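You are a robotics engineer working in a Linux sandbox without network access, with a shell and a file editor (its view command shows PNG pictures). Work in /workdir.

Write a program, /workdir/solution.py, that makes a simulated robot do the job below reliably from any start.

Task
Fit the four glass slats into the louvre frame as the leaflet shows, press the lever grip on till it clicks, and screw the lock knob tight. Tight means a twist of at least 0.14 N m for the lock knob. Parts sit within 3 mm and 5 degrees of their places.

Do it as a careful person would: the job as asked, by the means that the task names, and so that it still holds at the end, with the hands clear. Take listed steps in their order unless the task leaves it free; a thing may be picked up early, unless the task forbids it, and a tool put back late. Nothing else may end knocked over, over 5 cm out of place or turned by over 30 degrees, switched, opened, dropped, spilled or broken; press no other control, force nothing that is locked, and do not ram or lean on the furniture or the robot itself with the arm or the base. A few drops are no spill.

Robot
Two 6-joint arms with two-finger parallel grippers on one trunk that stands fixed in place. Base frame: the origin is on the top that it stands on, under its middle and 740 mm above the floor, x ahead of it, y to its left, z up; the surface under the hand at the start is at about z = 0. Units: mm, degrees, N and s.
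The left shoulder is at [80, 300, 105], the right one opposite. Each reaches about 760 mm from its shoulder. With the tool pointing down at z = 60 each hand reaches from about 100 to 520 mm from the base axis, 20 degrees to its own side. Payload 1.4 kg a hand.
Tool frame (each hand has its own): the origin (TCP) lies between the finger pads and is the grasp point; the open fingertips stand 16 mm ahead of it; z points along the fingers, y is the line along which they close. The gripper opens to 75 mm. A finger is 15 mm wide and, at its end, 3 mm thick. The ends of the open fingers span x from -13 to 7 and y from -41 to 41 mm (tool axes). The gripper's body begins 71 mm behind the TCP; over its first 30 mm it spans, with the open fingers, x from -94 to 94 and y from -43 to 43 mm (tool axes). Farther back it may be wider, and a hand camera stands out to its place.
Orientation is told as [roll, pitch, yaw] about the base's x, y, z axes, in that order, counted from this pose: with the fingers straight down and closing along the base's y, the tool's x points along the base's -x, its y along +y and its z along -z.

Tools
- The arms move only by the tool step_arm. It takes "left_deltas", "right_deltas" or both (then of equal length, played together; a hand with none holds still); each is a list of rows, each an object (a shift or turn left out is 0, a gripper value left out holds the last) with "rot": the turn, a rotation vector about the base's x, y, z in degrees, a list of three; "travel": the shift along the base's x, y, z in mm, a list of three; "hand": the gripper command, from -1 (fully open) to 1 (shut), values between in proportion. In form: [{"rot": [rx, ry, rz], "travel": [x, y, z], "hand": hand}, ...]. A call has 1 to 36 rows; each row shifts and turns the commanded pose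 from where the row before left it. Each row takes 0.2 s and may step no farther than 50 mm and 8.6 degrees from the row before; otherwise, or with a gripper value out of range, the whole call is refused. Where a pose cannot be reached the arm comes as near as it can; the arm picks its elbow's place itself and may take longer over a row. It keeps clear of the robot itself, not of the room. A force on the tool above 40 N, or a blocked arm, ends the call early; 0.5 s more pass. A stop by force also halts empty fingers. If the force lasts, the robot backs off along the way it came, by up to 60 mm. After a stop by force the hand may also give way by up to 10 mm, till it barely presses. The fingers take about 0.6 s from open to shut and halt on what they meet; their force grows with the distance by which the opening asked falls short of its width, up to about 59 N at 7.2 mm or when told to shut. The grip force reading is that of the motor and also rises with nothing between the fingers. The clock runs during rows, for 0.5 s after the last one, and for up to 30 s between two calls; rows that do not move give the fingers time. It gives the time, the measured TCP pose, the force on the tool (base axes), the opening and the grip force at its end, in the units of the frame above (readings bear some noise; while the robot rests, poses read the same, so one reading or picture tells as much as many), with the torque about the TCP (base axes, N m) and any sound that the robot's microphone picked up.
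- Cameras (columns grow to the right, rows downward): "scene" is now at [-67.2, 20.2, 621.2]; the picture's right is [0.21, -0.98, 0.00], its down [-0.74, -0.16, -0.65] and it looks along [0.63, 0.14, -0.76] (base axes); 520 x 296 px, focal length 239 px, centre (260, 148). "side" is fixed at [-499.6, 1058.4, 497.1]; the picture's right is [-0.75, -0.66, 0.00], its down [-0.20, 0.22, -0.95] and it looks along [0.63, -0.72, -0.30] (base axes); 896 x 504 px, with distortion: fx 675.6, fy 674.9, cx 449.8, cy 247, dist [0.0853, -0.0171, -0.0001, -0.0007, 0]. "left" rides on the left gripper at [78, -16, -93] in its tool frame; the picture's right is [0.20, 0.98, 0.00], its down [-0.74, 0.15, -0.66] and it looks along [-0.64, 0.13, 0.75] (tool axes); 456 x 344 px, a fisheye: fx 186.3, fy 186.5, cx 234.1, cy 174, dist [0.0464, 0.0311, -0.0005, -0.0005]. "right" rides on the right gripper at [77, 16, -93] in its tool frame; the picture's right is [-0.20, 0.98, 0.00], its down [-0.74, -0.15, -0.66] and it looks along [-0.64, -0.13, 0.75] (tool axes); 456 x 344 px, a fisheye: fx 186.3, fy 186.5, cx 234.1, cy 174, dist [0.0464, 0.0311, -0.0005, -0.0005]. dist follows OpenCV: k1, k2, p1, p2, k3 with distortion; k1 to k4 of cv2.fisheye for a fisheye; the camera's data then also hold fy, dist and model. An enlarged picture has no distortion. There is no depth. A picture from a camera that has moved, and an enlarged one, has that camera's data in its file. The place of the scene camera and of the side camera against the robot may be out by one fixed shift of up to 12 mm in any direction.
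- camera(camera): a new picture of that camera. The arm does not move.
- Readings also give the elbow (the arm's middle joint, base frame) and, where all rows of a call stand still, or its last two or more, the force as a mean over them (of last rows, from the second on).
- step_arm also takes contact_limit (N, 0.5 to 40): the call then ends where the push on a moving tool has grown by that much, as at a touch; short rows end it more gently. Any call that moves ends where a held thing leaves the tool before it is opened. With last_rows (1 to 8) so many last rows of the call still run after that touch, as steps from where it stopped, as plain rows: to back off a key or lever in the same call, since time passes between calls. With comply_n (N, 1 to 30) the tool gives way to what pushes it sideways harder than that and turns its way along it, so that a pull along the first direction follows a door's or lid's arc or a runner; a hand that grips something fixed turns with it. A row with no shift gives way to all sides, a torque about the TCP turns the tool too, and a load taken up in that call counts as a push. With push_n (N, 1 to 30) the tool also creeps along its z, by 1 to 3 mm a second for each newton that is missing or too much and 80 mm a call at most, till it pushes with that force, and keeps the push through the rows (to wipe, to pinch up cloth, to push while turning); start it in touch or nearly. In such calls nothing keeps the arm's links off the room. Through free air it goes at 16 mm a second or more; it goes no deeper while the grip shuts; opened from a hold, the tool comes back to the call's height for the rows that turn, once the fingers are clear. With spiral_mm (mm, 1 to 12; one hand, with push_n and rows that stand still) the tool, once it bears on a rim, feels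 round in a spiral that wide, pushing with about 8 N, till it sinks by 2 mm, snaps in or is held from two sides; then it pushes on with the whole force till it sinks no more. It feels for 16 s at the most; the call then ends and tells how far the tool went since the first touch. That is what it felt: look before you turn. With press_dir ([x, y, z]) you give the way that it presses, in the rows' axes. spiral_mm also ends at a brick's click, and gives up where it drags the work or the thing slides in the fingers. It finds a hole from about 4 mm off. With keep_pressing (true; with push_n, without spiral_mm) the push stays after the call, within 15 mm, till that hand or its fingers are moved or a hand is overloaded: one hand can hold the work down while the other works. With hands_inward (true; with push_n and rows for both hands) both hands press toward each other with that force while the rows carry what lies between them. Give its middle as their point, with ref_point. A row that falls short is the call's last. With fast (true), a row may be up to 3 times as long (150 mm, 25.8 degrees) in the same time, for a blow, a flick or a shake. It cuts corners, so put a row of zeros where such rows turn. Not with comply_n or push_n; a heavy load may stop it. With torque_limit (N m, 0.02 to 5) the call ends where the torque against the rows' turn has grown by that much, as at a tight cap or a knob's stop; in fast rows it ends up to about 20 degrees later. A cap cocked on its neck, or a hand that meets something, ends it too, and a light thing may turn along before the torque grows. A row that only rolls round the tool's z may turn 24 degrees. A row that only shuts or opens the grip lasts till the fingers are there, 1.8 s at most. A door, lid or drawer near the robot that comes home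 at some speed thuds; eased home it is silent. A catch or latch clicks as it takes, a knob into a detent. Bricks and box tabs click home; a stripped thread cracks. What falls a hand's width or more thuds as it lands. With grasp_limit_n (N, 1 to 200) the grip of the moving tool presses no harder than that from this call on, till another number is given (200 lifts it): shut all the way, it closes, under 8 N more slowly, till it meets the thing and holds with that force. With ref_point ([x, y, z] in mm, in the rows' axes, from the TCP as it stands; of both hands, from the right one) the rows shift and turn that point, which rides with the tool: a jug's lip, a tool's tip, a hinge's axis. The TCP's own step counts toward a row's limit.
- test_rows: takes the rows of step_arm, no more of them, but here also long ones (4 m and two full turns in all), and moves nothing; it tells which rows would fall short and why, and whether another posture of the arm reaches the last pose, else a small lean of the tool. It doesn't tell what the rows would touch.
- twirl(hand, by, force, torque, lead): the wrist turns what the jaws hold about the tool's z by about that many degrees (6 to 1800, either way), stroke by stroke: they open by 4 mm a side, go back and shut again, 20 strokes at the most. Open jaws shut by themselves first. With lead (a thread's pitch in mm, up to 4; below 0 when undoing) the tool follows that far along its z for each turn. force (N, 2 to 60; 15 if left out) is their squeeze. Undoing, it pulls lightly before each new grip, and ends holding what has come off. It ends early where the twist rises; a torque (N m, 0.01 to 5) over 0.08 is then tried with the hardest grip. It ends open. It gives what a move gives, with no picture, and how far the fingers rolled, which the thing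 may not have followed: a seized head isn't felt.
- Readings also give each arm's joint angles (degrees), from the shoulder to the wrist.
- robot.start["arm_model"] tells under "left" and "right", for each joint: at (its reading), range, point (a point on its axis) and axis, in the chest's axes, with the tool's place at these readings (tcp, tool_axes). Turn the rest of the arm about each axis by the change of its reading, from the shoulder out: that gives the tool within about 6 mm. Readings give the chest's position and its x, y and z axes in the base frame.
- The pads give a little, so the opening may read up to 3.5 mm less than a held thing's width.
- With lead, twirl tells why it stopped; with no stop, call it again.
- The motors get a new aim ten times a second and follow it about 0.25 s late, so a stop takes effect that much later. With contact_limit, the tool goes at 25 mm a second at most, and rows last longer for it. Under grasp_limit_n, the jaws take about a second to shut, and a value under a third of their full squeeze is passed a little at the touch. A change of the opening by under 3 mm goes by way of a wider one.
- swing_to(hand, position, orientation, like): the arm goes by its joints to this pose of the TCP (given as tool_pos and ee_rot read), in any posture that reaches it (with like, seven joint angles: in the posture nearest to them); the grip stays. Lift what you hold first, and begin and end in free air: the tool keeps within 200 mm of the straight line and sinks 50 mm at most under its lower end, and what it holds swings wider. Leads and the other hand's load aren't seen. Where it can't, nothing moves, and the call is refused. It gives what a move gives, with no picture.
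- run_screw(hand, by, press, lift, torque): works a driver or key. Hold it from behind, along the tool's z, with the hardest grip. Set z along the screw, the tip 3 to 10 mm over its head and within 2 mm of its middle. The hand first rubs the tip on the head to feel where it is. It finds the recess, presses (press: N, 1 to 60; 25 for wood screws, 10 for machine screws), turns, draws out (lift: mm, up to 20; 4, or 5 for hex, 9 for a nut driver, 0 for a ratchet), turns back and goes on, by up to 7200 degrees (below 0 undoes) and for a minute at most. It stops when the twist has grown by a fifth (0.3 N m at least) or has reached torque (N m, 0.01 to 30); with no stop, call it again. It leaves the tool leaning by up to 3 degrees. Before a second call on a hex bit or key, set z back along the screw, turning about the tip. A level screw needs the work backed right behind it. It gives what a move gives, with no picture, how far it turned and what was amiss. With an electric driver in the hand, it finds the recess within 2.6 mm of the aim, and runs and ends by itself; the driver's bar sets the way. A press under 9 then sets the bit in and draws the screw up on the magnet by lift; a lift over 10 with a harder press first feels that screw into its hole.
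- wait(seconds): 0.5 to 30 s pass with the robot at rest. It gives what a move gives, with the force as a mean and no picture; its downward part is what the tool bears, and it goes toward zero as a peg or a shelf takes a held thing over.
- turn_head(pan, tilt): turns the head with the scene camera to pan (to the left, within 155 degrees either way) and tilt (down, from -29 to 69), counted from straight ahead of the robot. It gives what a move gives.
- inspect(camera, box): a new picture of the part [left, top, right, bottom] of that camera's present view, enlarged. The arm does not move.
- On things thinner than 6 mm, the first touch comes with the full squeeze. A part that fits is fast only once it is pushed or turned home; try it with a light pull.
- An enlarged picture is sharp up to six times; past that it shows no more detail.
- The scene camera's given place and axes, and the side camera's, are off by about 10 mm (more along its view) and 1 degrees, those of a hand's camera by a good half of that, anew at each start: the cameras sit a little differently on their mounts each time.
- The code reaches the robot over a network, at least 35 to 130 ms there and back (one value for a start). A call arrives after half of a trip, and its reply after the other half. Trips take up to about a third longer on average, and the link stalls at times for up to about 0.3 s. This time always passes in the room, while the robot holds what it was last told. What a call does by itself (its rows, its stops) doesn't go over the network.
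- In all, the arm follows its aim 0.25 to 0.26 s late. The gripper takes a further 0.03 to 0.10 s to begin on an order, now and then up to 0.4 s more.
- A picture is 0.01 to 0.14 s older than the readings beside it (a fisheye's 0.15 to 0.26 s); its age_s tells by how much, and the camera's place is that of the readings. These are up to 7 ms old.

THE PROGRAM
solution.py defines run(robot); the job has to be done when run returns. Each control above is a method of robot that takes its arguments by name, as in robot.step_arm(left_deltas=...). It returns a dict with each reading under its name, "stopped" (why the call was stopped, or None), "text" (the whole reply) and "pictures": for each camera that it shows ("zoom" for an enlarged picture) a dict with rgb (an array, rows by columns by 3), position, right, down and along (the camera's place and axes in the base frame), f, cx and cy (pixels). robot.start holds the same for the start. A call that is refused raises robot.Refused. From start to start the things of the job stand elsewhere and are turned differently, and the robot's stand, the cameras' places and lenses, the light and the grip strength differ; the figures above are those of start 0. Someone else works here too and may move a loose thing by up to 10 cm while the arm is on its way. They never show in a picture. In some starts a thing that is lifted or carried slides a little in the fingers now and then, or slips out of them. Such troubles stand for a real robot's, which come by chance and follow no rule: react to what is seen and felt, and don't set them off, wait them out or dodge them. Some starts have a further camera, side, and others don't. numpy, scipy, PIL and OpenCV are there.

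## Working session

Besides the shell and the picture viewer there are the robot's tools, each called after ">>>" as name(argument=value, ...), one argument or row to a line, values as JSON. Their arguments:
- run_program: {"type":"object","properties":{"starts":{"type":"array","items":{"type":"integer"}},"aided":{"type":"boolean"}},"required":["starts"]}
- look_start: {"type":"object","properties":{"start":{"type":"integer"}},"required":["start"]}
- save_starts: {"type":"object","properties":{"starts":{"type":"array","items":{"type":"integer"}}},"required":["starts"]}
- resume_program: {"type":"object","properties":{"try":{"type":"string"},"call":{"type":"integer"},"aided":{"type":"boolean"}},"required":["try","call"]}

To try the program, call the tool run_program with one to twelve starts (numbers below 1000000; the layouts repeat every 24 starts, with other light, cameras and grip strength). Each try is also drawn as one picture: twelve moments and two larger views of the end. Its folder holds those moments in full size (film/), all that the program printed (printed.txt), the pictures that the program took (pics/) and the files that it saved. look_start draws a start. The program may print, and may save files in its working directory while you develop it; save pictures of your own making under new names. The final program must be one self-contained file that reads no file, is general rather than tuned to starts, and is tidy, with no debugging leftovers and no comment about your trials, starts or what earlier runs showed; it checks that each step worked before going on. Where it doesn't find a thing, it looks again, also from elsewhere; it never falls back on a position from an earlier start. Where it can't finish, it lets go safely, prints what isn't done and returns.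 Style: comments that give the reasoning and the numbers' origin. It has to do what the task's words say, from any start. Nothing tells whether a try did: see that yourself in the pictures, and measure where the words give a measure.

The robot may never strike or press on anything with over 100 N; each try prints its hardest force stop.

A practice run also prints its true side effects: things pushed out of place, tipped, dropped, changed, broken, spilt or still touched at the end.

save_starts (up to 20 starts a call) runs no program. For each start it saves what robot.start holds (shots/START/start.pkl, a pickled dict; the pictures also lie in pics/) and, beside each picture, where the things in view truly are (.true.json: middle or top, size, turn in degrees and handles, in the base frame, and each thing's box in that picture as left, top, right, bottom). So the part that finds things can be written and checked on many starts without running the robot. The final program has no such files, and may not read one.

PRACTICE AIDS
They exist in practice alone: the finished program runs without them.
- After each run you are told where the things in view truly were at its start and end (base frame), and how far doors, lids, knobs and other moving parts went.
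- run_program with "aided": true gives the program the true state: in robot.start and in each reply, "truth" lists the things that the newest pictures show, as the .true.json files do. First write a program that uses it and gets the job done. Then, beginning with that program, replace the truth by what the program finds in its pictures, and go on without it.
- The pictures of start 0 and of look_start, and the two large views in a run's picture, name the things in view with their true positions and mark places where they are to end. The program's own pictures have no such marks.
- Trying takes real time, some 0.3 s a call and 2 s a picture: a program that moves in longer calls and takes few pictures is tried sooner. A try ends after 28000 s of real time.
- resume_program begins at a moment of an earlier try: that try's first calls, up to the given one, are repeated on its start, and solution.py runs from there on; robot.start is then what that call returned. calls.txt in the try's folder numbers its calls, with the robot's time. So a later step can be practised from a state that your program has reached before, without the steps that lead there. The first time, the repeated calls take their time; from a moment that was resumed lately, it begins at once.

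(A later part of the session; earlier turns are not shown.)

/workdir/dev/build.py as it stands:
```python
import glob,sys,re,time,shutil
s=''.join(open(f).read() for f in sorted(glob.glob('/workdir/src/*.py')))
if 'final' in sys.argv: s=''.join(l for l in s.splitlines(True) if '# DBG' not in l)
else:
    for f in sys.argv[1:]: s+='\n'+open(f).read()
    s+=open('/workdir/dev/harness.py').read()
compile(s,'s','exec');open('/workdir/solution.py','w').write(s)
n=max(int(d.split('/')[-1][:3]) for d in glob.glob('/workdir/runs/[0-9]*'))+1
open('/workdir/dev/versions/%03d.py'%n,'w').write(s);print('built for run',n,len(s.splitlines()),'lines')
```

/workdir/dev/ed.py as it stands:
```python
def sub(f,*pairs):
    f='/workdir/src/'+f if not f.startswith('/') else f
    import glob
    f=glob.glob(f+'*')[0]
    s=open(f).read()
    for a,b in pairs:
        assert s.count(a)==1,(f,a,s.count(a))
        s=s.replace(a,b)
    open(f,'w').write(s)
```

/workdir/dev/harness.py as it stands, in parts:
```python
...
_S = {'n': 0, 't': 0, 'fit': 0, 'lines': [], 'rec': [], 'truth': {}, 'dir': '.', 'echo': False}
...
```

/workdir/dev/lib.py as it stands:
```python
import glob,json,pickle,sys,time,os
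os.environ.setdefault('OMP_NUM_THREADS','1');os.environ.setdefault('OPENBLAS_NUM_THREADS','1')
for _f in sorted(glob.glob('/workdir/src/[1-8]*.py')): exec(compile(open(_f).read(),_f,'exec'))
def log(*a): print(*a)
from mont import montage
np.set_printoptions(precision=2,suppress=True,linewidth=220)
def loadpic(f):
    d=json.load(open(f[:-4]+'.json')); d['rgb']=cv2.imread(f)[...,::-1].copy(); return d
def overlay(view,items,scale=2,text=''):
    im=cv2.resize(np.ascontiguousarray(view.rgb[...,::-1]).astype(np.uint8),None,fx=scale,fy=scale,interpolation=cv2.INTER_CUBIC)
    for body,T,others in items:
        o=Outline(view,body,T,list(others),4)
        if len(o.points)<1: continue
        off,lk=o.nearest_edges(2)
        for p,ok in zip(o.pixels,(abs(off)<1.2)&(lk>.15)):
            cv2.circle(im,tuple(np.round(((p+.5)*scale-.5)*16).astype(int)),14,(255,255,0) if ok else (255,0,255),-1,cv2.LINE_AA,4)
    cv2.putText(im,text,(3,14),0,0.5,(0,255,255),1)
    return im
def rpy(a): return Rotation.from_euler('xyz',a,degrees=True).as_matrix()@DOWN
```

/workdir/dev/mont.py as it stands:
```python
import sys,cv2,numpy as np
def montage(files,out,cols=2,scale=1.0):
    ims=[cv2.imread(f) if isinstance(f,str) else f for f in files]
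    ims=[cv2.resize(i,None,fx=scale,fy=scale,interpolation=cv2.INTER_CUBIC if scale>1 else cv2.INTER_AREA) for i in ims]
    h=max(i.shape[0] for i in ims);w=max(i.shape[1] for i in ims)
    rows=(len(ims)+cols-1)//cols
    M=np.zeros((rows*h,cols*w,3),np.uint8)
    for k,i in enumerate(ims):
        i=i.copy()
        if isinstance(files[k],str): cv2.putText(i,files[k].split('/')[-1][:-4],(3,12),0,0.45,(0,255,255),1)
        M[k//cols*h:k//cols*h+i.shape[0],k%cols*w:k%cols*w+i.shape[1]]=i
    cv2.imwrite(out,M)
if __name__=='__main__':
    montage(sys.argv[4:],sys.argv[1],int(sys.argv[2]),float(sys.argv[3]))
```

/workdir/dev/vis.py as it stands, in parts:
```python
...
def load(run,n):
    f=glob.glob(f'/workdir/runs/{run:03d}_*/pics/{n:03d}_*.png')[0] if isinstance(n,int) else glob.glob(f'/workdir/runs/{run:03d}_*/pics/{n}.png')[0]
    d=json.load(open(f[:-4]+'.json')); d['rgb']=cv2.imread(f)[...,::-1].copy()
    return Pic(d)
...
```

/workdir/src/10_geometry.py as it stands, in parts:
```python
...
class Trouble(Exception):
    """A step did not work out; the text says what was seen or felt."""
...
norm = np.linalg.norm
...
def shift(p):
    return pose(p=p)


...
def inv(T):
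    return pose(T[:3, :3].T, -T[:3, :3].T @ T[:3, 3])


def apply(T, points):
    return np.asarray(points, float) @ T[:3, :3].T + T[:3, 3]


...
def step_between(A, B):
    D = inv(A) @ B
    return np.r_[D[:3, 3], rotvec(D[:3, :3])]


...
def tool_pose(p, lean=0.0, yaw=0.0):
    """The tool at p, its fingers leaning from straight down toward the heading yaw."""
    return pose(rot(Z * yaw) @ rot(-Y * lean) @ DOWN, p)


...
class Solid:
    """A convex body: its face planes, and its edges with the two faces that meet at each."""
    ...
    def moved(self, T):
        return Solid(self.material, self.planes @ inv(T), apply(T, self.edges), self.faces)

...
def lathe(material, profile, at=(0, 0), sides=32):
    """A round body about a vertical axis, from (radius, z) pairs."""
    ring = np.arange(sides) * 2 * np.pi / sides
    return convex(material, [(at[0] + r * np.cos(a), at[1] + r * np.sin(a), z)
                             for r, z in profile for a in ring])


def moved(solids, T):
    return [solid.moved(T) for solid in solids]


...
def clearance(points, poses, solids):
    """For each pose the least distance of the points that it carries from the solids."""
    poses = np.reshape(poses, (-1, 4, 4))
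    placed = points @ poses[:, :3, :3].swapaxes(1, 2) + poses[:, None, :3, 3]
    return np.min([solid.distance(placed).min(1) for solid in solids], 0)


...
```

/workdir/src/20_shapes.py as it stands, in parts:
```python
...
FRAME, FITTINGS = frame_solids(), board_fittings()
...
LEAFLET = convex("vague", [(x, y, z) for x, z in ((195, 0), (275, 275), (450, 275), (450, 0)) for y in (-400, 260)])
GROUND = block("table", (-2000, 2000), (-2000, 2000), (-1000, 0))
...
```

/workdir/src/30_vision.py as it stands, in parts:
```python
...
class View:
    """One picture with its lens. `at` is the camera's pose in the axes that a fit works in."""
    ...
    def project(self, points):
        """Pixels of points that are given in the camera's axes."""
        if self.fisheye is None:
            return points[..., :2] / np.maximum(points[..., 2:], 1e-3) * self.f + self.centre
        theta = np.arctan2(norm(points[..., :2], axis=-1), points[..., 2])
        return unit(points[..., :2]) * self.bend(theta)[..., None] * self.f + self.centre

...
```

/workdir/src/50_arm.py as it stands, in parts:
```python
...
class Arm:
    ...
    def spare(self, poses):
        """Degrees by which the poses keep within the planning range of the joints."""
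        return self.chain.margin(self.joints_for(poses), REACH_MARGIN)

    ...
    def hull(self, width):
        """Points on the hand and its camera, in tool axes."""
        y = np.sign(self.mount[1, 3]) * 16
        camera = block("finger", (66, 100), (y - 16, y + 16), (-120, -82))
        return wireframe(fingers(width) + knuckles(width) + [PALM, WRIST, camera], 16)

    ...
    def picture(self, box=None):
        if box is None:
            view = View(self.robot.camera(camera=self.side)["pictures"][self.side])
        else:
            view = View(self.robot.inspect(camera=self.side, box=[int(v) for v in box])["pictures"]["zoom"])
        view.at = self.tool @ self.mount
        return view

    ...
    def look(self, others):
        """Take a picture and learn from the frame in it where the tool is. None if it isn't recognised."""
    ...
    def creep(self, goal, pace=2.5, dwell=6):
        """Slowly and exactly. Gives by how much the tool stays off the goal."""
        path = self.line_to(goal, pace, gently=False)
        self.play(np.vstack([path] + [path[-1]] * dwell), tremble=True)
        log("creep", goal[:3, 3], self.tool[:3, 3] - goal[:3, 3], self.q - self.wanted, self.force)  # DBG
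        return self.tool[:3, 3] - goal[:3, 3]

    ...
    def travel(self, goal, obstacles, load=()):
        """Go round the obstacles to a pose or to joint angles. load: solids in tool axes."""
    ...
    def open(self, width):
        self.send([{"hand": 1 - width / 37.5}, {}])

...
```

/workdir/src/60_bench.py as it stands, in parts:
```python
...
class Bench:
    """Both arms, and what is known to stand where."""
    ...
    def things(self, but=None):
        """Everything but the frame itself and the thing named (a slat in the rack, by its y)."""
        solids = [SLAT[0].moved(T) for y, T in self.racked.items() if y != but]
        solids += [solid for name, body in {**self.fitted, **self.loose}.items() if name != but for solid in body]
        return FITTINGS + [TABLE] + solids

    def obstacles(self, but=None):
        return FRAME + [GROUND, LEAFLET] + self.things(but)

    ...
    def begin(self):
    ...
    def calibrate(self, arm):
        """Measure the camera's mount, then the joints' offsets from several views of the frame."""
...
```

View /tmp/a.png

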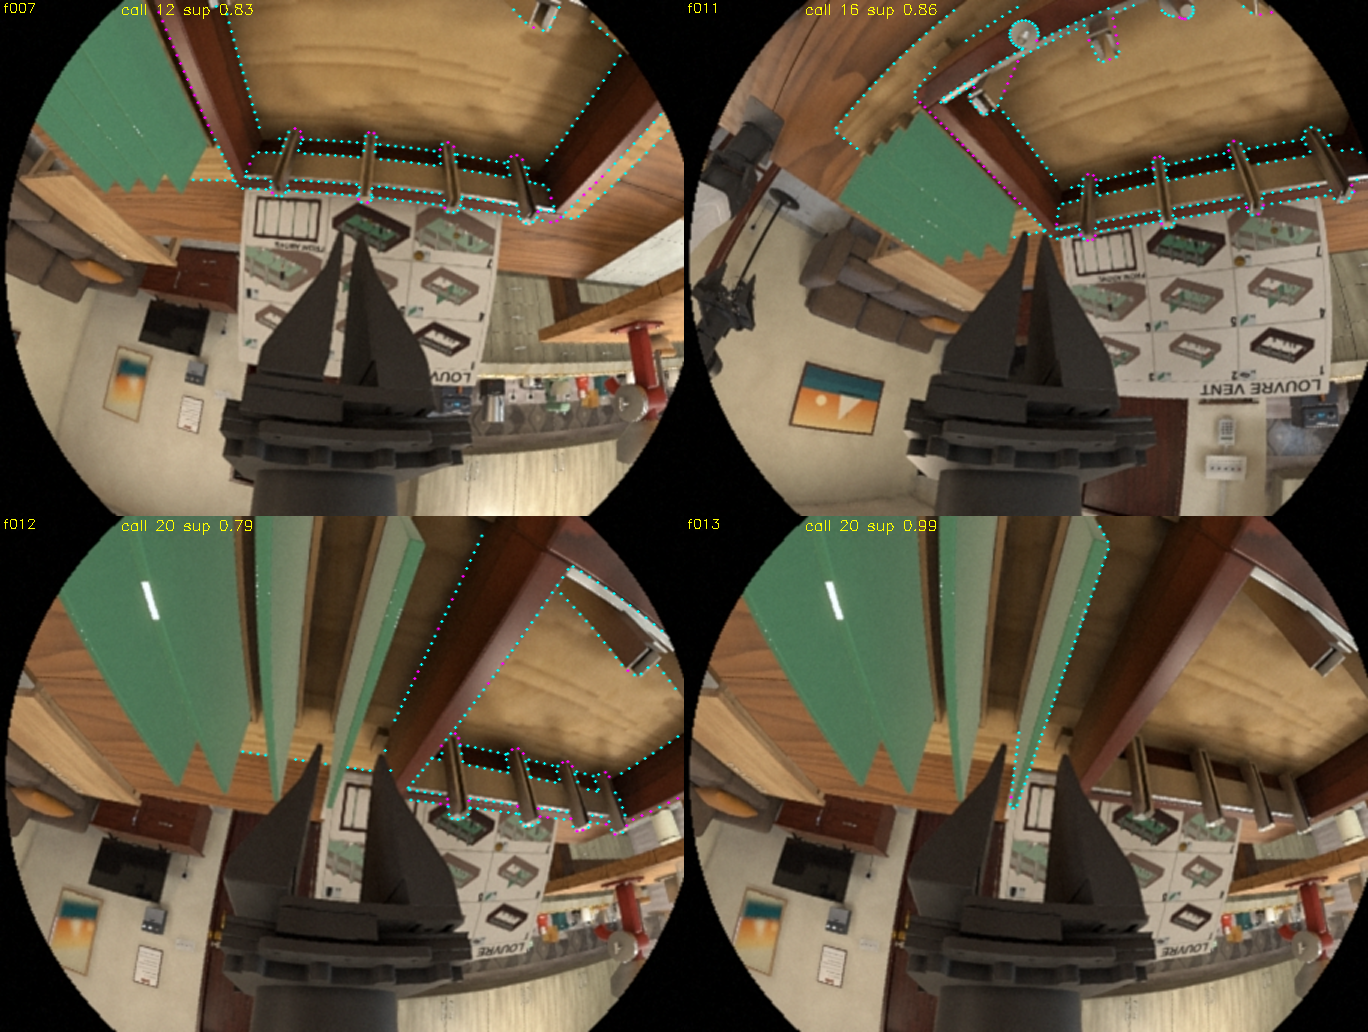

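```bash
cd /workdir && python3 - <<'E'
import sys; sys.path.insert(0,'/workdir/dev')
from ed import sub
sub('20',("105.5, 21.0","105.5, 22.0"))
sub('50',("[0.9, 1.85, -1.7, 1.4, 1.3, 1.3]","[0.95, 1.9, -1.7, 1.45, 1.35, 1.35]"),("SHOULDER_TREMBLE = 1.7","SHOULDER_TREMBLE = 1.4"),
('''        """Creep to a goal in free air, and learn the sag there."""
        for _ in range(4):
            miss = self.creep(goal, pace=4, dwell=9)
            if norm(miss) < within and abs(self.wanted - self.q).max() < 0.5 * within:
                return
            self.lead = np.clip(self.lead + 0.8 * (self.wanted - self.q), -5, 5)
        if norm(miss) > 4:
            raise Trouble(f"the {self.side} hand stays {norm(miss):.0f} mm off its goal")
''','''        """Creep to a goal in free air, and learn the sag there. Height counts less, as it matters less."""
        for gain in (0.9, 0.7, 0.5, 0.4):
            miss = norm(self.creep(goal, pace=4, dwell=9) * [1, 1, 0.4])
            if miss < within and norm(step_between(goal, self.tool)[3:]) < 0.5 * within:
                return
            self.lead = np.clip(self.lead + gain * (self.wanted - self.q), -5, 5)
        if miss > 4:
            raise Trouble(f"the {self.side} hand stays {miss:.0f} mm off its goal")
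'''),
('''    def find_mount(self):''','''    def close_up(self, point, radius):
        """An enlarged picture of a ball of that radius."""
        seen = apply(inv(self.tool @ self.mount), point)
        half = max(self.lens.f[0] * radius / norm(seen), 30)  # a smaller box shows no more detail
        middle = np.clip(self.lens.project(seen), half + 1, self.lens.size - half - 1)
        return self.picture([*(middle - half), *(middle + half)])

    def find_mount(self):'''),
('''        self.mount = inv(self.told) @ View(robot.start["pictures"][side]).told  # the camera in tool axes''','''        self.lens = View(robot.start["pictures"][side])
        self.mount = inv(self.told) @ self.lens.told  # the camera in tool axes'''))
sub('60',('''        return FRAME + [GROUND, LEAFLET] + self.things(but)''','''        shoulders = [lathe("vague", [(55, 0), (55, 160)], apply(arm.base, arm.chain.points[0]), 8) for arm in self.arms]
        return FRAME + [GROUND, LEAFLET] + shoulders + self.things(but)'''))
E
cat > dev/exp7.py <<'E'
def run(robot):
    rng=np.random.default_rng(int(robot.start['left_tool_pos'][2]*10));b=Bench(robot);b.begin();a=b.arms[0];b.calibrate(a);a.open(75);D={'survey':[],'close':[]}
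    for y in (250,380):
        m=apply(inv(a.base),[-20,y,0])-a.chain.points[0];h=np.degrees(np.arctan2(m[1],m[0]))*a.chain.axes[0,2]
        sh=-32 if y==250 else -10
        a.travel(np.array([h,sh,82-sh,80,90,0]),b.obstacles());v=b.look(a);D['survey'].append((v.__dict__,a.tool))
    F=np.array(_S['truth']['louvre frame']['centre'])*[1,1,0];D['F']=F;D['truth']=dict(_S['truth'])
    for nm in('lever grip','lock knob'):
        p=np.array(_S['truth'][nm]['centre'])-F;m=p-apply(a.base,a.chain.points[0]);h=np.degrees(np.arctan2(m[1],m[0]))
        for sg,lean in((1,5),(-1,25)):
            for k in range(100):
                T=tool_pose(p*[1,1,0]+Z*rng.uniform(80,100),lean+rng.uniform(-5,5),h+sg*rng.uniform(20,70)+(k>50)*rng.uniform(-90,90))
                if a.spare(T)>0 and clearance(a.hull(75),T,b.obstacles())>15:
                    try: a.travel(T,b.obstacles()+[GROUND.moved(shift(Z*50))])
                    except Trouble: continue
                    v=b.look(a);D['close'].append((nm,v.__dict__,a.close_up(p,34).__dict__,a.tool));break
    pickle.dump(D,open('parts.pkl','wb'))
E
python3 dev/build.py dev/exp7.py
```

```text
built for run 16 1109 lines
```

>>> run_program(
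  starts=[0,1,7,8,11,19,24,25,10,5],
  aided=true,
)

```text
start 0: the program ran to its end; ended at 74 s after 34 calls; force stops 0; side effects: none; picture: runs/016_start0/film.png
truly, at the start (base frame, mm): glass slat middle [365.0, -60.0, 62.0], turned -90.0 degrees; glass slat middle [365.0, -103.0, 62.0], turned -90.0 degrees; glass slat middle [365.0, -146.0, 62.0], turned -90.0 degrees; glass slat middle [365.0, -189.0, 62.0], turned -90.0 degrees; lever grip middle [250.0, 520.0, 10.0], turned 179.0 degrees; lock knob middle [318.0, 512.0, 13.0], turned -46.0 degrees; louvre frame middle [365.0, 190.0, 68.0], turned -90.0 degrees; louvre work board middle [385.0, 140.0, 17.0], turned -90.0 degrees; louvre leaflet middle [679.0, 128.0, 133.0], turned -92.0 degrees; stove work board middle [425.0, -240.0, -239.0], turned 0.0 degrees; canoe work board middle [425.0, 140.0, -189.0], turned 0.0 degrees; tambi press work board middle [425.0, 520.0, -235.0], turned 0.0 degrees; pot support middle [180.0, -190.0, -231.0], turned 0.0 degrees
truly, at the end (base frame, mm): glass slat middle [365.0, -60.0, 62.0], turned -90.0 degrees; glass slat middle [365.0, -103.0, 62.0], turned -90.0 degrees; glass slat middle [365.0, -146.0, 62.0], turned -90.0 degrees; glass slat middle [365.0, -189.0, 62.0], turned -90.0 degrees; lever grip middle [250.0, 520.0, 10.0], turned 179.0 degrees; lock knob middle [318.0, 512.0, 13.0], turned -46.0 degrees; louvre frame middle [365.0, 190.0, 68.0], turned -90.0 degrees; tambi press work board middle [425.0, 520.0, -235.0], turned 0.0 degrees; louvre work board middle [385.0, 140.0, 17.0], turned -90.0 degrees

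start 1: the program ran to its end; ended at 73 s after 34 calls; force stops 0; side effects: none; picture: runs/016_start1/film.png
truly, at the start (base frame, mm): glass slat middle [365.0, -60.0, 62.0], turned -90.0 degrees; glass slat middle [365.0, -103.0, 62.0], turned -90.0 degrees; glass slat middle [365.0, -146.0, 62.0], turned -90.0 degrees; glass slat middle [365.0, -189.0, 62.0], turned -90.0 degrees; lever grip middle [381.0, 444.0, 32.0], turned -115.0 degrees; lock knob middle [437.0, 516.0, 13.0], turned -179.0 degrees; press barrel middle [275.0, 550.0, -200.0], turned 0.0 degrees; press lid middle [165.0, 560.0, -229.0], turned 0.0 degrees; louvre frame middle [365.0, 190.0, 68.0], turned -90.0 degrees; press stand middle [425.0, 510.0, -215.0], turned 0.0 degrees; tambi press work board middle [425.0, 520.0, -235.0], turned 0.0 degrees; louvre work board middle [385.0, 140.0, 17.0], turned -90.0 degrees
truly, at the end (base frame, mm): glass slat middle [365.0, -60.0, 62.0], turned -90.0 degrees; glass slat middle [365.0, -103.0, 62.0], turned -90.0 degrees; glass slat middle [365.0, -146.0, 62.0], turned -90.0 degrees; glass slat middle [365.0, -189.0, 62.0], turned -90.0 degrees; lever grip middle [381.0, 444.0, 32.0], turned -115.0 degrees; lock knob middle [437.0, 516.0, 13.0], turned -179.0 degrees; press stand middle [425.0, 510.0, -215.0], turned 0.0 degrees; louvre frame middle [365.0, 190.0, 68.0], turned -90.0 degrees; press barrel middle [275.0, 550.0, -200.0], turned 0.0 degrees; tambi press work board middle [425.0, 520.0, -235.0], turned 0.0 degrees; louvre work board middle [385.0, 140.0, 17.0], turned -90.0 degrees; press lid middle [165.0, 560.0, -229.0], turned 0.0 degrees

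start 7: the program ran to its end; ended at 83 s after 35 calls; force stops 0; side effects: none; picture: runs/016_start7/film.png
truly, at the start (base frame, mm): glass slat middle [315.0, -60.0, 62.0], turned -90.0 degrees; glass slat middle [315.0, -103.0, 62.0], turned -90.0 degrees; glass slat middle [315.0, -146.0, 62.0], turned -90.0 degrees; glass slat middle [315.0, -189.0, 62.0], turned -90.0 degrees; lever grip middle [398.0, 520.0, 10.0], turned -178.0 degrees; lock knob middle [424.0, 443.0, 21.0], turned -136.0 degrees; louvre frame middle [315.0, 190.0, 68.0], turned -90.0 degrees; louvre work board middle [335.0, 140.0, 17.0], turned -90.0 degrees; louvre leaflet middle [632.0, 114.0, 133.0], turned -90.0 degrees
truly, at the end (base frame, mm): glass slat middle [315.0, -60.0, 62.0], turned -90.0 degrees; glass slat middle [315.0, -103.0, 62.0], turned -90.0 degrees; glass slat middle [315.0, -146.0, 62.0], turned -90.0 degrees; glass slat middle [315.0, -189.0, 62.0], turned -90.0 degrees; lever grip middle [398.0, 520.0, 10.0], turned -178.0 degrees; lock knob middle [424.0, 443.0, 21.0], turned -136.0 degrees; louvre frame middle [315.0, 190.0, 68.0], turned -90.0 degrees; louvre work board middle [335.0, 140.0, 17.0], turned -90.0 degrees; louvre leaflet middle [632.0, 114.0, 133.0], turned -90.0 degrees

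start 8: the program ran to its end; ended at 79 s after 35 calls; force stops 0; side effects: none; picture: runs/016_start8/film.png
truly, at the start (base frame, mm): glass slat middle [315.0, -10.0, 62.0], turned -90.0 degrees; glass slat middle [315.0, -53.0, 62.0], turned -90.0 degrees; glass slat middle [315.0, -96.0, 62.0], turned -90.0 degrees; glass slat middle [315.0, -139.0, 62.0], turned -90.0 degrees; lever grip middle [311.0, 570.0, 10.0], turned -3.0 degrees; lock knob middle [369.0, 568.0, 9.0], turned 138.0 degrees; louvre frame middle [315.0, 240.0, 68.0], turned -90.0 degrees
truly, at the end (base frame, mm): glass slat middle [315.0, -10.0, 62.0], turned -90.0 degrees; glass slat middle [315.0, -53.0, 62.0], turned -90.0 degrees; glass slat middle [315.0, -96.0, 62.0], turned -90.0 degrees; glass slat middle [315.0, -139.0, 62.0], turned -90.0 degrees; lever grip middle [311.0, 570.0, 10.0], turned -3.0 degrees; lock knob middle [369.0, 568.0, 9.0], turned 138.0 degrees; louvre frame middle [315.0, 240.0, 68.0], turned -90.0 degrees; louvre work board middle [335.0, 190.0, 17.0], turned -90.0 degrees; louvre leaflet middle [622.0, 212.0, 133.0], turned -89.0 degrees

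start 11: the program ran to its end; ended at 82 s after 34 calls; force stops 0; side effects: none; picture: runs/016_start11/film.png
truly, at the start (base frame, mm): glass slat middle [315.0, -160.0, 62.0], turned -90.0 degrees; glass slat middle [315.0, -203.0, 62.0], turned -90.0 degrees; glass slat middle [314.0, -246.0, 62.0], turned -90.0 degrees; glass slat middle [315.0, -288.0, 62.0], turned -90.0 degrees; lever grip middle [405.0, 418.0, 20.0], turned -179.0 degrees; lock knob middle [195.0, 355.0, 21.0], turned -49.0 degrees; louvre frame middle [315.0, 90.0, 68.0], turned -90.0 degrees; louvre work board middle [335.0, 40.0, 17.0], turned -90.0 degrees; louvre leaflet middle [615.0, 40.0, 133.0], turned -90.0 degrees
truly, at the end (base frame, mm): glass slat middle [315.0, -160.0, 62.0], turned -90.0 degrees; glass slat middle [315.0, -203.0, 62.0], turned -90.0 degrees; glass slat middle [314.0, -246.0, 62.0], turned -90.0 degrees; glass slat middle [315.0, -289.0, 62.0], turned -90.0 degrees; lever grip middle [405.0, 418.0, 20.0], turned -179.0 degrees; lock knob middle [195.0, 355.0, 21.0], turned -49.0 degrees; louvre frame middle [315.0, 90.0, 68.0], turned -90.0 degrees; louvre work board middle [335.0, 40.0, 17.0], turned -90.0 degrees

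start 19: the program ran to its end; ended at 72 s after 31 calls; force stops 0; side effects: none; picture: runs/016_start19/film.png
truly, at the start (base frame, mm): glass slat middle [365.0, -110.0, 62.0], turned -90.0 degrees; glass slat middle [365.0, -153.0, 62.0], turned -90.0 degrees; glass slat middle [365.0, -196.0, 62.0], turned -90.0 degrees; glass slat middle [365.0, -239.0, 62.0], turned -90.0 degrees; lever grip middle [268.0, 362.0, 32.0], turned 103.0 degrees; lock knob middle [243.0, 439.0, 21.0], turned -162.0 degrees; louvre frame middle [365.0, 140.0, 68.0], turned -90.0 degrees; louvre work board middle [385.0, 90.0, 17.0], turned -90.0 degrees; louvre leaflet middle [673.0, 89.0, 133.0], turned -89.0 degrees; tambi press work board middle [425.0, 470.0, -235.0], turned 0.0 degrees
truly, at the end (base frame, mm): glass slat middle [365.0, -110.0, 62.0], turned -90.0 degrees; glass slat middle [365.0, -153.0, 62.0], turned -90.0 degrees; glass slat middle [365.0, -196.0, 62.0], turned -90.0 degrees; glass slat middle [365.0, -239.0, 62.0], turned -90.0 degrees; lever grip middle [268.0, 362.0, 32.0], turned 103.0 degrees; lock knob middle [243.0, 439.0, 21.0], turned -162.0 degrees; louvre frame middle [365.0, 140.0, 68.0], turned -90.0 degrees; tambi press work board middle [425.0, 470.0, -235.0], turned 0.0 degrees; louvre work board middle [385.0, 90.0, 17.0], turned -90.0 degrees

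start 24: the program ran to its end; ended at 75 s after 34 calls; force stops 0; side effects: none; picture: runs/016_start24/film.png
truly, at the start (base frame, mm): glass slat middle [365.0, -60.0, 62.0], turned -90.0 degrees; glass slat middle [365.0, -103.0, 62.0], turned -90.0 degrees; glass slat middle [365.0, -146.0, 62.0], turned -90.0 degrees; glass slat middle [365.0, -189.0, 62.0], turned -90.0 degrees; lever grip middle [250.0, 520.0, 10.0], turned 179.0 degrees; lock knob middle [318.0, 512.0, 13.0], turned -46.0 degrees; louvre frame middle [365.0, 190.0, 68.0], turned -90.0 degrees; louvre work board middle [385.0, 140.0, 17.0], turned -90.0 degrees; louvre leaflet middle [679.0, 128.0, 133.0], turned -92.0 degrees
truly, at the end (base frame, mm): glass slat middle [365.0, -60.0, 62.0], turned -90.0 degrees; glass slat middle [365.0, -103.0, 62.0], turned -90.0 degrees; glass slat middle [365.0, -146.0, 62.0], turned -90.0 degrees; glass slat middle [365.0, -189.0, 62.0], turned -90.0 degrees; lever grip middle [250.0, 520.0, 10.0], turned 179.0 degrees; lock knob middle [318.0, 512.0, 13.0], turned -46.0 degrees; louvre frame middle [365.0, 190.0, 68.0], turned -90.0 degrees; louvre work board middle [385.0, 140.0, 17.0], turned -90.0 degrees

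start 25: the program ran to its end; ended at 74 s after 34 calls; force stops 0; side effects: none; picture: runs/016_start25/film.png
truly, at the start (base frame, mm): glass slat middle [365.0, -60.0, 62.0], turned -90.0 degrees; glass slat middle [365.0, -103.0, 62.0], turned -90.0 degrees; glass slat middle [365.0, -146.0, 62.0], turned -90.0 degrees; glass slat middle [365.0, -189.0, 62.0], turned -90.0 degrees; lever grip middle [381.0, 444.0, 32.0], turned -115.0 degrees; lock knob middle [437.0, 516.0, 13.0], turned -179.0 degrees; louvre frame middle [365.0, 190.0, 68.0], turned -90.0 degrees; louvre work board middle [385.0, 140.0, 17.0], turned -90.0 degrees
truly, at the end (base frame, mm): glass slat middle [365.0, -60.0, 62.0], turned -90.0 degrees; glass slat middle [365.0, -103.0, 62.0], turned -90.0 degrees; glass slat middle [365.0, -146.0, 62.0], turned -90.0 degrees; glass slat middle [365.0, -189.0, 62.0], turned -90.0 degrees; lever grip middle [381.0, 444.0, 32.0], turned -115.0 degrees; lock knob middle [437.0, 516.0, 13.0], turned -179.0 degrees; louvre frame middle [365.0, 190.0, 68.0], turned -90.0 degrees; louvre work board middle [385.0, 140.0, 17.0], turned -90.0 degrees

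start 10: the program ran to its end; ended at 73 s after 33 calls; force stops 0; side effects: none; picture: runs/016_start10/film.png
truly, at the start (base frame, mm): glass slat middle [365.0, 40.0, 62.0], turned -90.0 degrees; glass slat middle [365.0, -3.0, 62.0], turned -90.0 degrees; glass slat middle [365.0, -46.0, 62.0], turned -90.0 degrees; glass slat middle [365.0, -89.0, 62.0], turned -90.0 degrees; lever grip middle [276.0, 622.0, 20.0], turned -42.0 degrees; lock knob middle [363.0, 635.0, 9.0], turned 121.0 degrees; louvre frame middle [365.0, 290.0, 68.0], turned -90.0 degrees; louvre work board middle [385.0, 240.0, 17.0], turned -90.0 degrees; louvre leaflet middle [677.0, 210.0, 133.0], turned -92.0 degrees
truly, at the end (base frame, mm): glass slat middle [365.0, 40.0, 62.0], turned -90.0 degrees; glass slat middle [365.0, -3.0, 62.0], turned -90.0 degrees; glass slat middle [365.0, -46.0, 62.0], turned -90.0 degrees; glass slat middle [365.0, -89.0, 62.0], turned -90.0 degrees; lever grip middle [276.0, 622.0, 20.0], turned -42.0 degrees; lock knob middle [363.0, 635.0, 9.0], turned 121.0 degrees; press stand middle [425.0, 610.0, -215.0], turned 0.0 degrees; tambi press work board middle [425.0, 620.0, -235.0], turned 0.0 degrees; louvre frame middle [365.0, 290.0, 68.0], turned -90.0 degrees; louvre work board middle [385.0, 240.0, 17.0], turned -90.0 degrees

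start 5: the program ran to its end; ended at 74 s after 34 calls; force stops 0; side effects: none; picture: runs/016_start5/film.png
truly, at the start (base frame, mm): glass slat middle [365.0, -160.0, 62.0], turned -90.0 degrees; glass slat middle [365.0, -203.0, 62.0], turned -90.0 degrees; glass slat middle [365.0, -246.0, 62.0], turned -90.0 degrees; glass slat middle [365.0, -291.0, 62.0], turned -90.0 degrees; lever grip middle [338.0, 415.0, 20.0], turned 159.0 degrees; lock knob middle [277.0, 427.0, 9.0], turned 122.0 degrees; louvre work board middle [385.0, 40.0, 17.0], turned -90.0 degrees; louvre frame middle [365.0, 90.0, 68.0], turned -90.0 degrees; louvre leaflet middle [675.0, 64.0, 133.0], turned -91.0 degrees
truly, at the end (base frame, mm): glass slat middle [365.0, -160.0, 62.0], turned -90.0 degrees; glass slat middle [365.0, -203.0, 62.0], turned -90.0 degrees; glass slat middle [365.0, -246.0, 62.0], turned -90.0 degrees; glass slat middle [365.0, -289.0, 62.0], turned -90.0 degrees; lever grip middle [338.0, 415.0, 20.0], turned 159.0 degrees; lock knob middle [277.0, 427.0, 9.0], turned 122.0 degrees; louvre frame middle [365.0, 90.0, 68.0], turned -90.0 degrees; louvre work board middle [385.0, 40.0, 17.0], turned -90.0 degrees
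```

```bash
cd /workdir; grep -h "look\|TEXT\|mount" runs/016_start{0,8,11,10}/log.txt | cut -c1-160; cat >> dev/lib.py <<'E'
def mkview(d):
    v=View.__new__(View);v.__dict__.update(d);return v
def bgr(v): return np.ascontiguousarray(v.rgb[...,::-1]).astype(np.uint8)
def mksolids(L): return [Solid(**d) for d in L]
E
cat > /tmp/c2.py <<'E'
import sys; sys.path.insert(0,'/workdir/dev')
from lib import *
ims=[];sv=[]
for f in sorted(glob.glob('/workdir/runs/016*/parts.pkl')):
    D=pickle.load(open(f,'rb'))
    for nm,v,z,T in D['close']:
        im=cv2.resize(bgr(mkview(z))[48:408,48:408],(200,200),interpolation=cv2.INTER_AREA);cv2.putText(im,f.split('/')[3][9:],(2,12),0,.4,(255,255,255));ims.append(im)
    sv+=[bgr(mkview(v)) for v,T in D['survey']]
montage(ims,'/tmp/a.png',8);montage(sv[:9],'/tmp/b.png',3)
E
python3 /tmp/c2.py
```

```text
10 24s f5 mount left [ 2.56 -1.43  0.72 -0.13 -0.03  0.09] [0.98 0.86]
13 34s f7 look left [-11.45  -7.96 -14.13   2.33   1.76  -2.31] 0.93 572 [0.5  0.47 0.25 0.09 0.07 0.06]
15 37s f9 look left [-6.36 -0.75 -1.43 -0.   -0.53 -0.13] 0.92 341 [0.73 0.52 0.44 0.13 0.12 0.07]
17 42s f10 look left [ 0.67  0.54  0.71 -0.25  0.38 -0.05] 0.93 469 [0.46 0.49 0.43 0.08 0.08 0.07]
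20 51s f12 look left [ 1.44  1.16 -3.45 -0.08 -0.49 -0.65] 0.87 380 [0.47 0.49 0.43 0.1  0.09 0.06]
22 55s f13 look left [ 0.8   0.48  0.57  0.11 -0.03 -0.1 ] 0.93 214 [0.47 0.45 0.5  0.11 0.1  0.08]
24 58s f14 look left [ 0.61 -0.56 -0.38  0.08 -0.01  0.25] 0.98 79 [0.59 0.67 0.9  0.23 0.18 0.12]
27 63s f15 look left [ 0.9  -1.72  0.29  0.    0.2  -0.48] 0.86 189 [0.44 0.47 0.5  0.14 0.11 0.11]
30 69s f16 look left [ 0.08  1.59 -0.08 -0.29 -0.18 -0.11] 0.98 99 [0.6  0.62 0.57 0.23 0.12 0.09]
33 74s f17 look left [-0.69 -0.87 -0.28  0.15 -0.06 -0.24] 0.82 139 [0.44 0.41 0.66 0.14 0.1  0.12]
10 22s f5 mount left [-0.34 -4.12  4.64 -0.31 -0.16  0.2 ] [1.   0.88]
13 32s f7 look left [ -4.79  -8.36 -12.56  -1.02   0.7    0.14] 0.89 346 [0.86 0.77 0.36 0.15 0.13 0.08]
15 35s f8 look left [-1.94 -0.63 -0.94  0.24 -0.24  0.  ] 0.91 335 [0.59 0.53 0.49 0.12 0.11 0.07]
17 40s f10 look left [-0.25  0.76  1.32 -0.4   0.56  0.15] 0.91 398 [0.41 0.49 0.34 0.1  0.08 0.07]
21 50s f12 look left [ 0.25  1.29 -2.64  0.24 -0.53 -0.79] 0.88 350 [0.45 0.49 0.45 0.1  0.09 0.07]
23 54s f13 look left [ 0.77  0.45  1.01  0.2  -0.13 -0.08] 0.81 162 [0.54 0.44 0.56 0.11 0.11 0.09]
25 59s f15 look left [ 0.93 -0.01  2.28  0.06  0.22  0.2 ] 1.00 108 [0.78 0.65 0.61 0.25 0.14 0.09]
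28 66s f16 look left [-0.69 -0.47  0.5  -0.23 -0.13 -0.28] 0.80 162 [0.39 0.66 0.88 0.14 0.12 0.12]
31 73s f17 look left [-0.18  0.24  1.15 -0.24 -0.12  0.02] 1.00 117 [0.72 0.68 0.5  0.23 0.13 0.09]
34 78s f18 look left [-0.22 -0.25  0.01  0.03  0.14 -0.15] 0.99 108 [0.55 0.37 0.58 0.12 0.13 0.13]
10 24s f5 mount left [-3.32  3.76 -1.48  0.16 -0.65 -0.07] [0.99 0.86]
13 36s f7 look left [-3.36  1.1   0.57  4.13 -0.44  1.26] 0.92 491 [0.49 0.61 0.28 0.11 0.08 0.07]
15 40s f9 look left [-3.72  0.82 -2.44  0.18 -0.44  0.13] 0.93 323 [0.7  0.57 0.56 0.14 0.12 0.06]
17 44s f10 look left [ 0.93  0.4   1.17 -0.2   0.43 -0.22] 0.91 396 [0.39 0.6  0.42 0.09 0.08 0.08]
20 53s f12 look left [ 0.8   0.19 -3.26 -0.26 -0.74 -0.46] 0.91 403 [0.43 0.44 0.34 0.09 0.08 0.06]
22 57s f13 look left [ 0.32  0.13  0.08 -0.   -0.   -0.02] 0.97 164 [0.66 0.47 0.7  0.12 0.11 0.09]
24 62s f15 look left [ 2.33  1.38  2.19  0.1   0.14 -0.2 ] 1.00 113 [0.67 0.43 0.52 0.16 0.15 0.12]
27 68s f16 look left [-0.22 -0.3   2.14 -0.42 -0.18 -0.15] 0.84 179 [0.63 0.54 0.8  0.13 0.12 0.08]
30 74s f17 look left [-0.01  0.01  0.39 -0.03 -0.04  0.05] 0.96 235 [0.22 0.34 0.24 0.11 0.08 0.08]
33 82s f18 look left [-0.55 -0.53 -0.27  0.07  0.07 -0.06] 0.87 247 [0.45 0.52 0.32 0.1  0.09 0.1 ]
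10 24s f5 mount left [-0.38 -4.62 14.96 -0.08 -0.64 -0.16] [0.98 0.81]
12 32s f7 look left [ 9.25 -1.28 -0.42 -0.73  1.02  2.71] 0.89 496 [0.43 0.42 0.18 0.09 0.07 0.06]
14 35s f9 look left [-2.98  0.03 -1.55  0.29 -0.22  0.17] 0.83 310 [0.67 0.46 0.46 0.11 0.11 0.09]
16 40s f10 look left [ 0.96  1.21  0.76 -0.37  0.45  0.07] 0.88 424 [0.37 0.44 0.31 0.09 0.07 0.06]
19 48s f12 look left [ 1.3   1.18 -3.08  0.23 -0.44 -0.27] 0.87 390 [0.44 0.48 0.39 0.09 0.09 0.06]
21 52s f13 look left [ 0.92  0.22 -0.18  0.11  0.05  0.03] 0.93 264 [0.4  0.41 0.56 0.09 0.1  0.08]
23 57s f14 look left [ 1.06 -0.64  1.16  0.06  0.08  0.36] 0.91 82 [0.67 0.69 0.97 0.24 0.19 0.14]
26 63s f15 look left [ 0.24 -1.55  0.43  0.28  0.2  -0.26] 0.79 117 [0.59 0.56 0.89 0.16 0.12 0.13]
29 68s f16 look left [-0.51  1.67  0.69 -0.46 -0.18 -0.21] 1.00 95 [0.74 0.45 0.5  0.2  0.11 0.1 ]
32 73s f17 look left [-1.63 -1.7   0.18  0.4  -0.05 -0.18] 0.75 82 [0.64 0.51 0.82 0.17 0.13 0.16]
```

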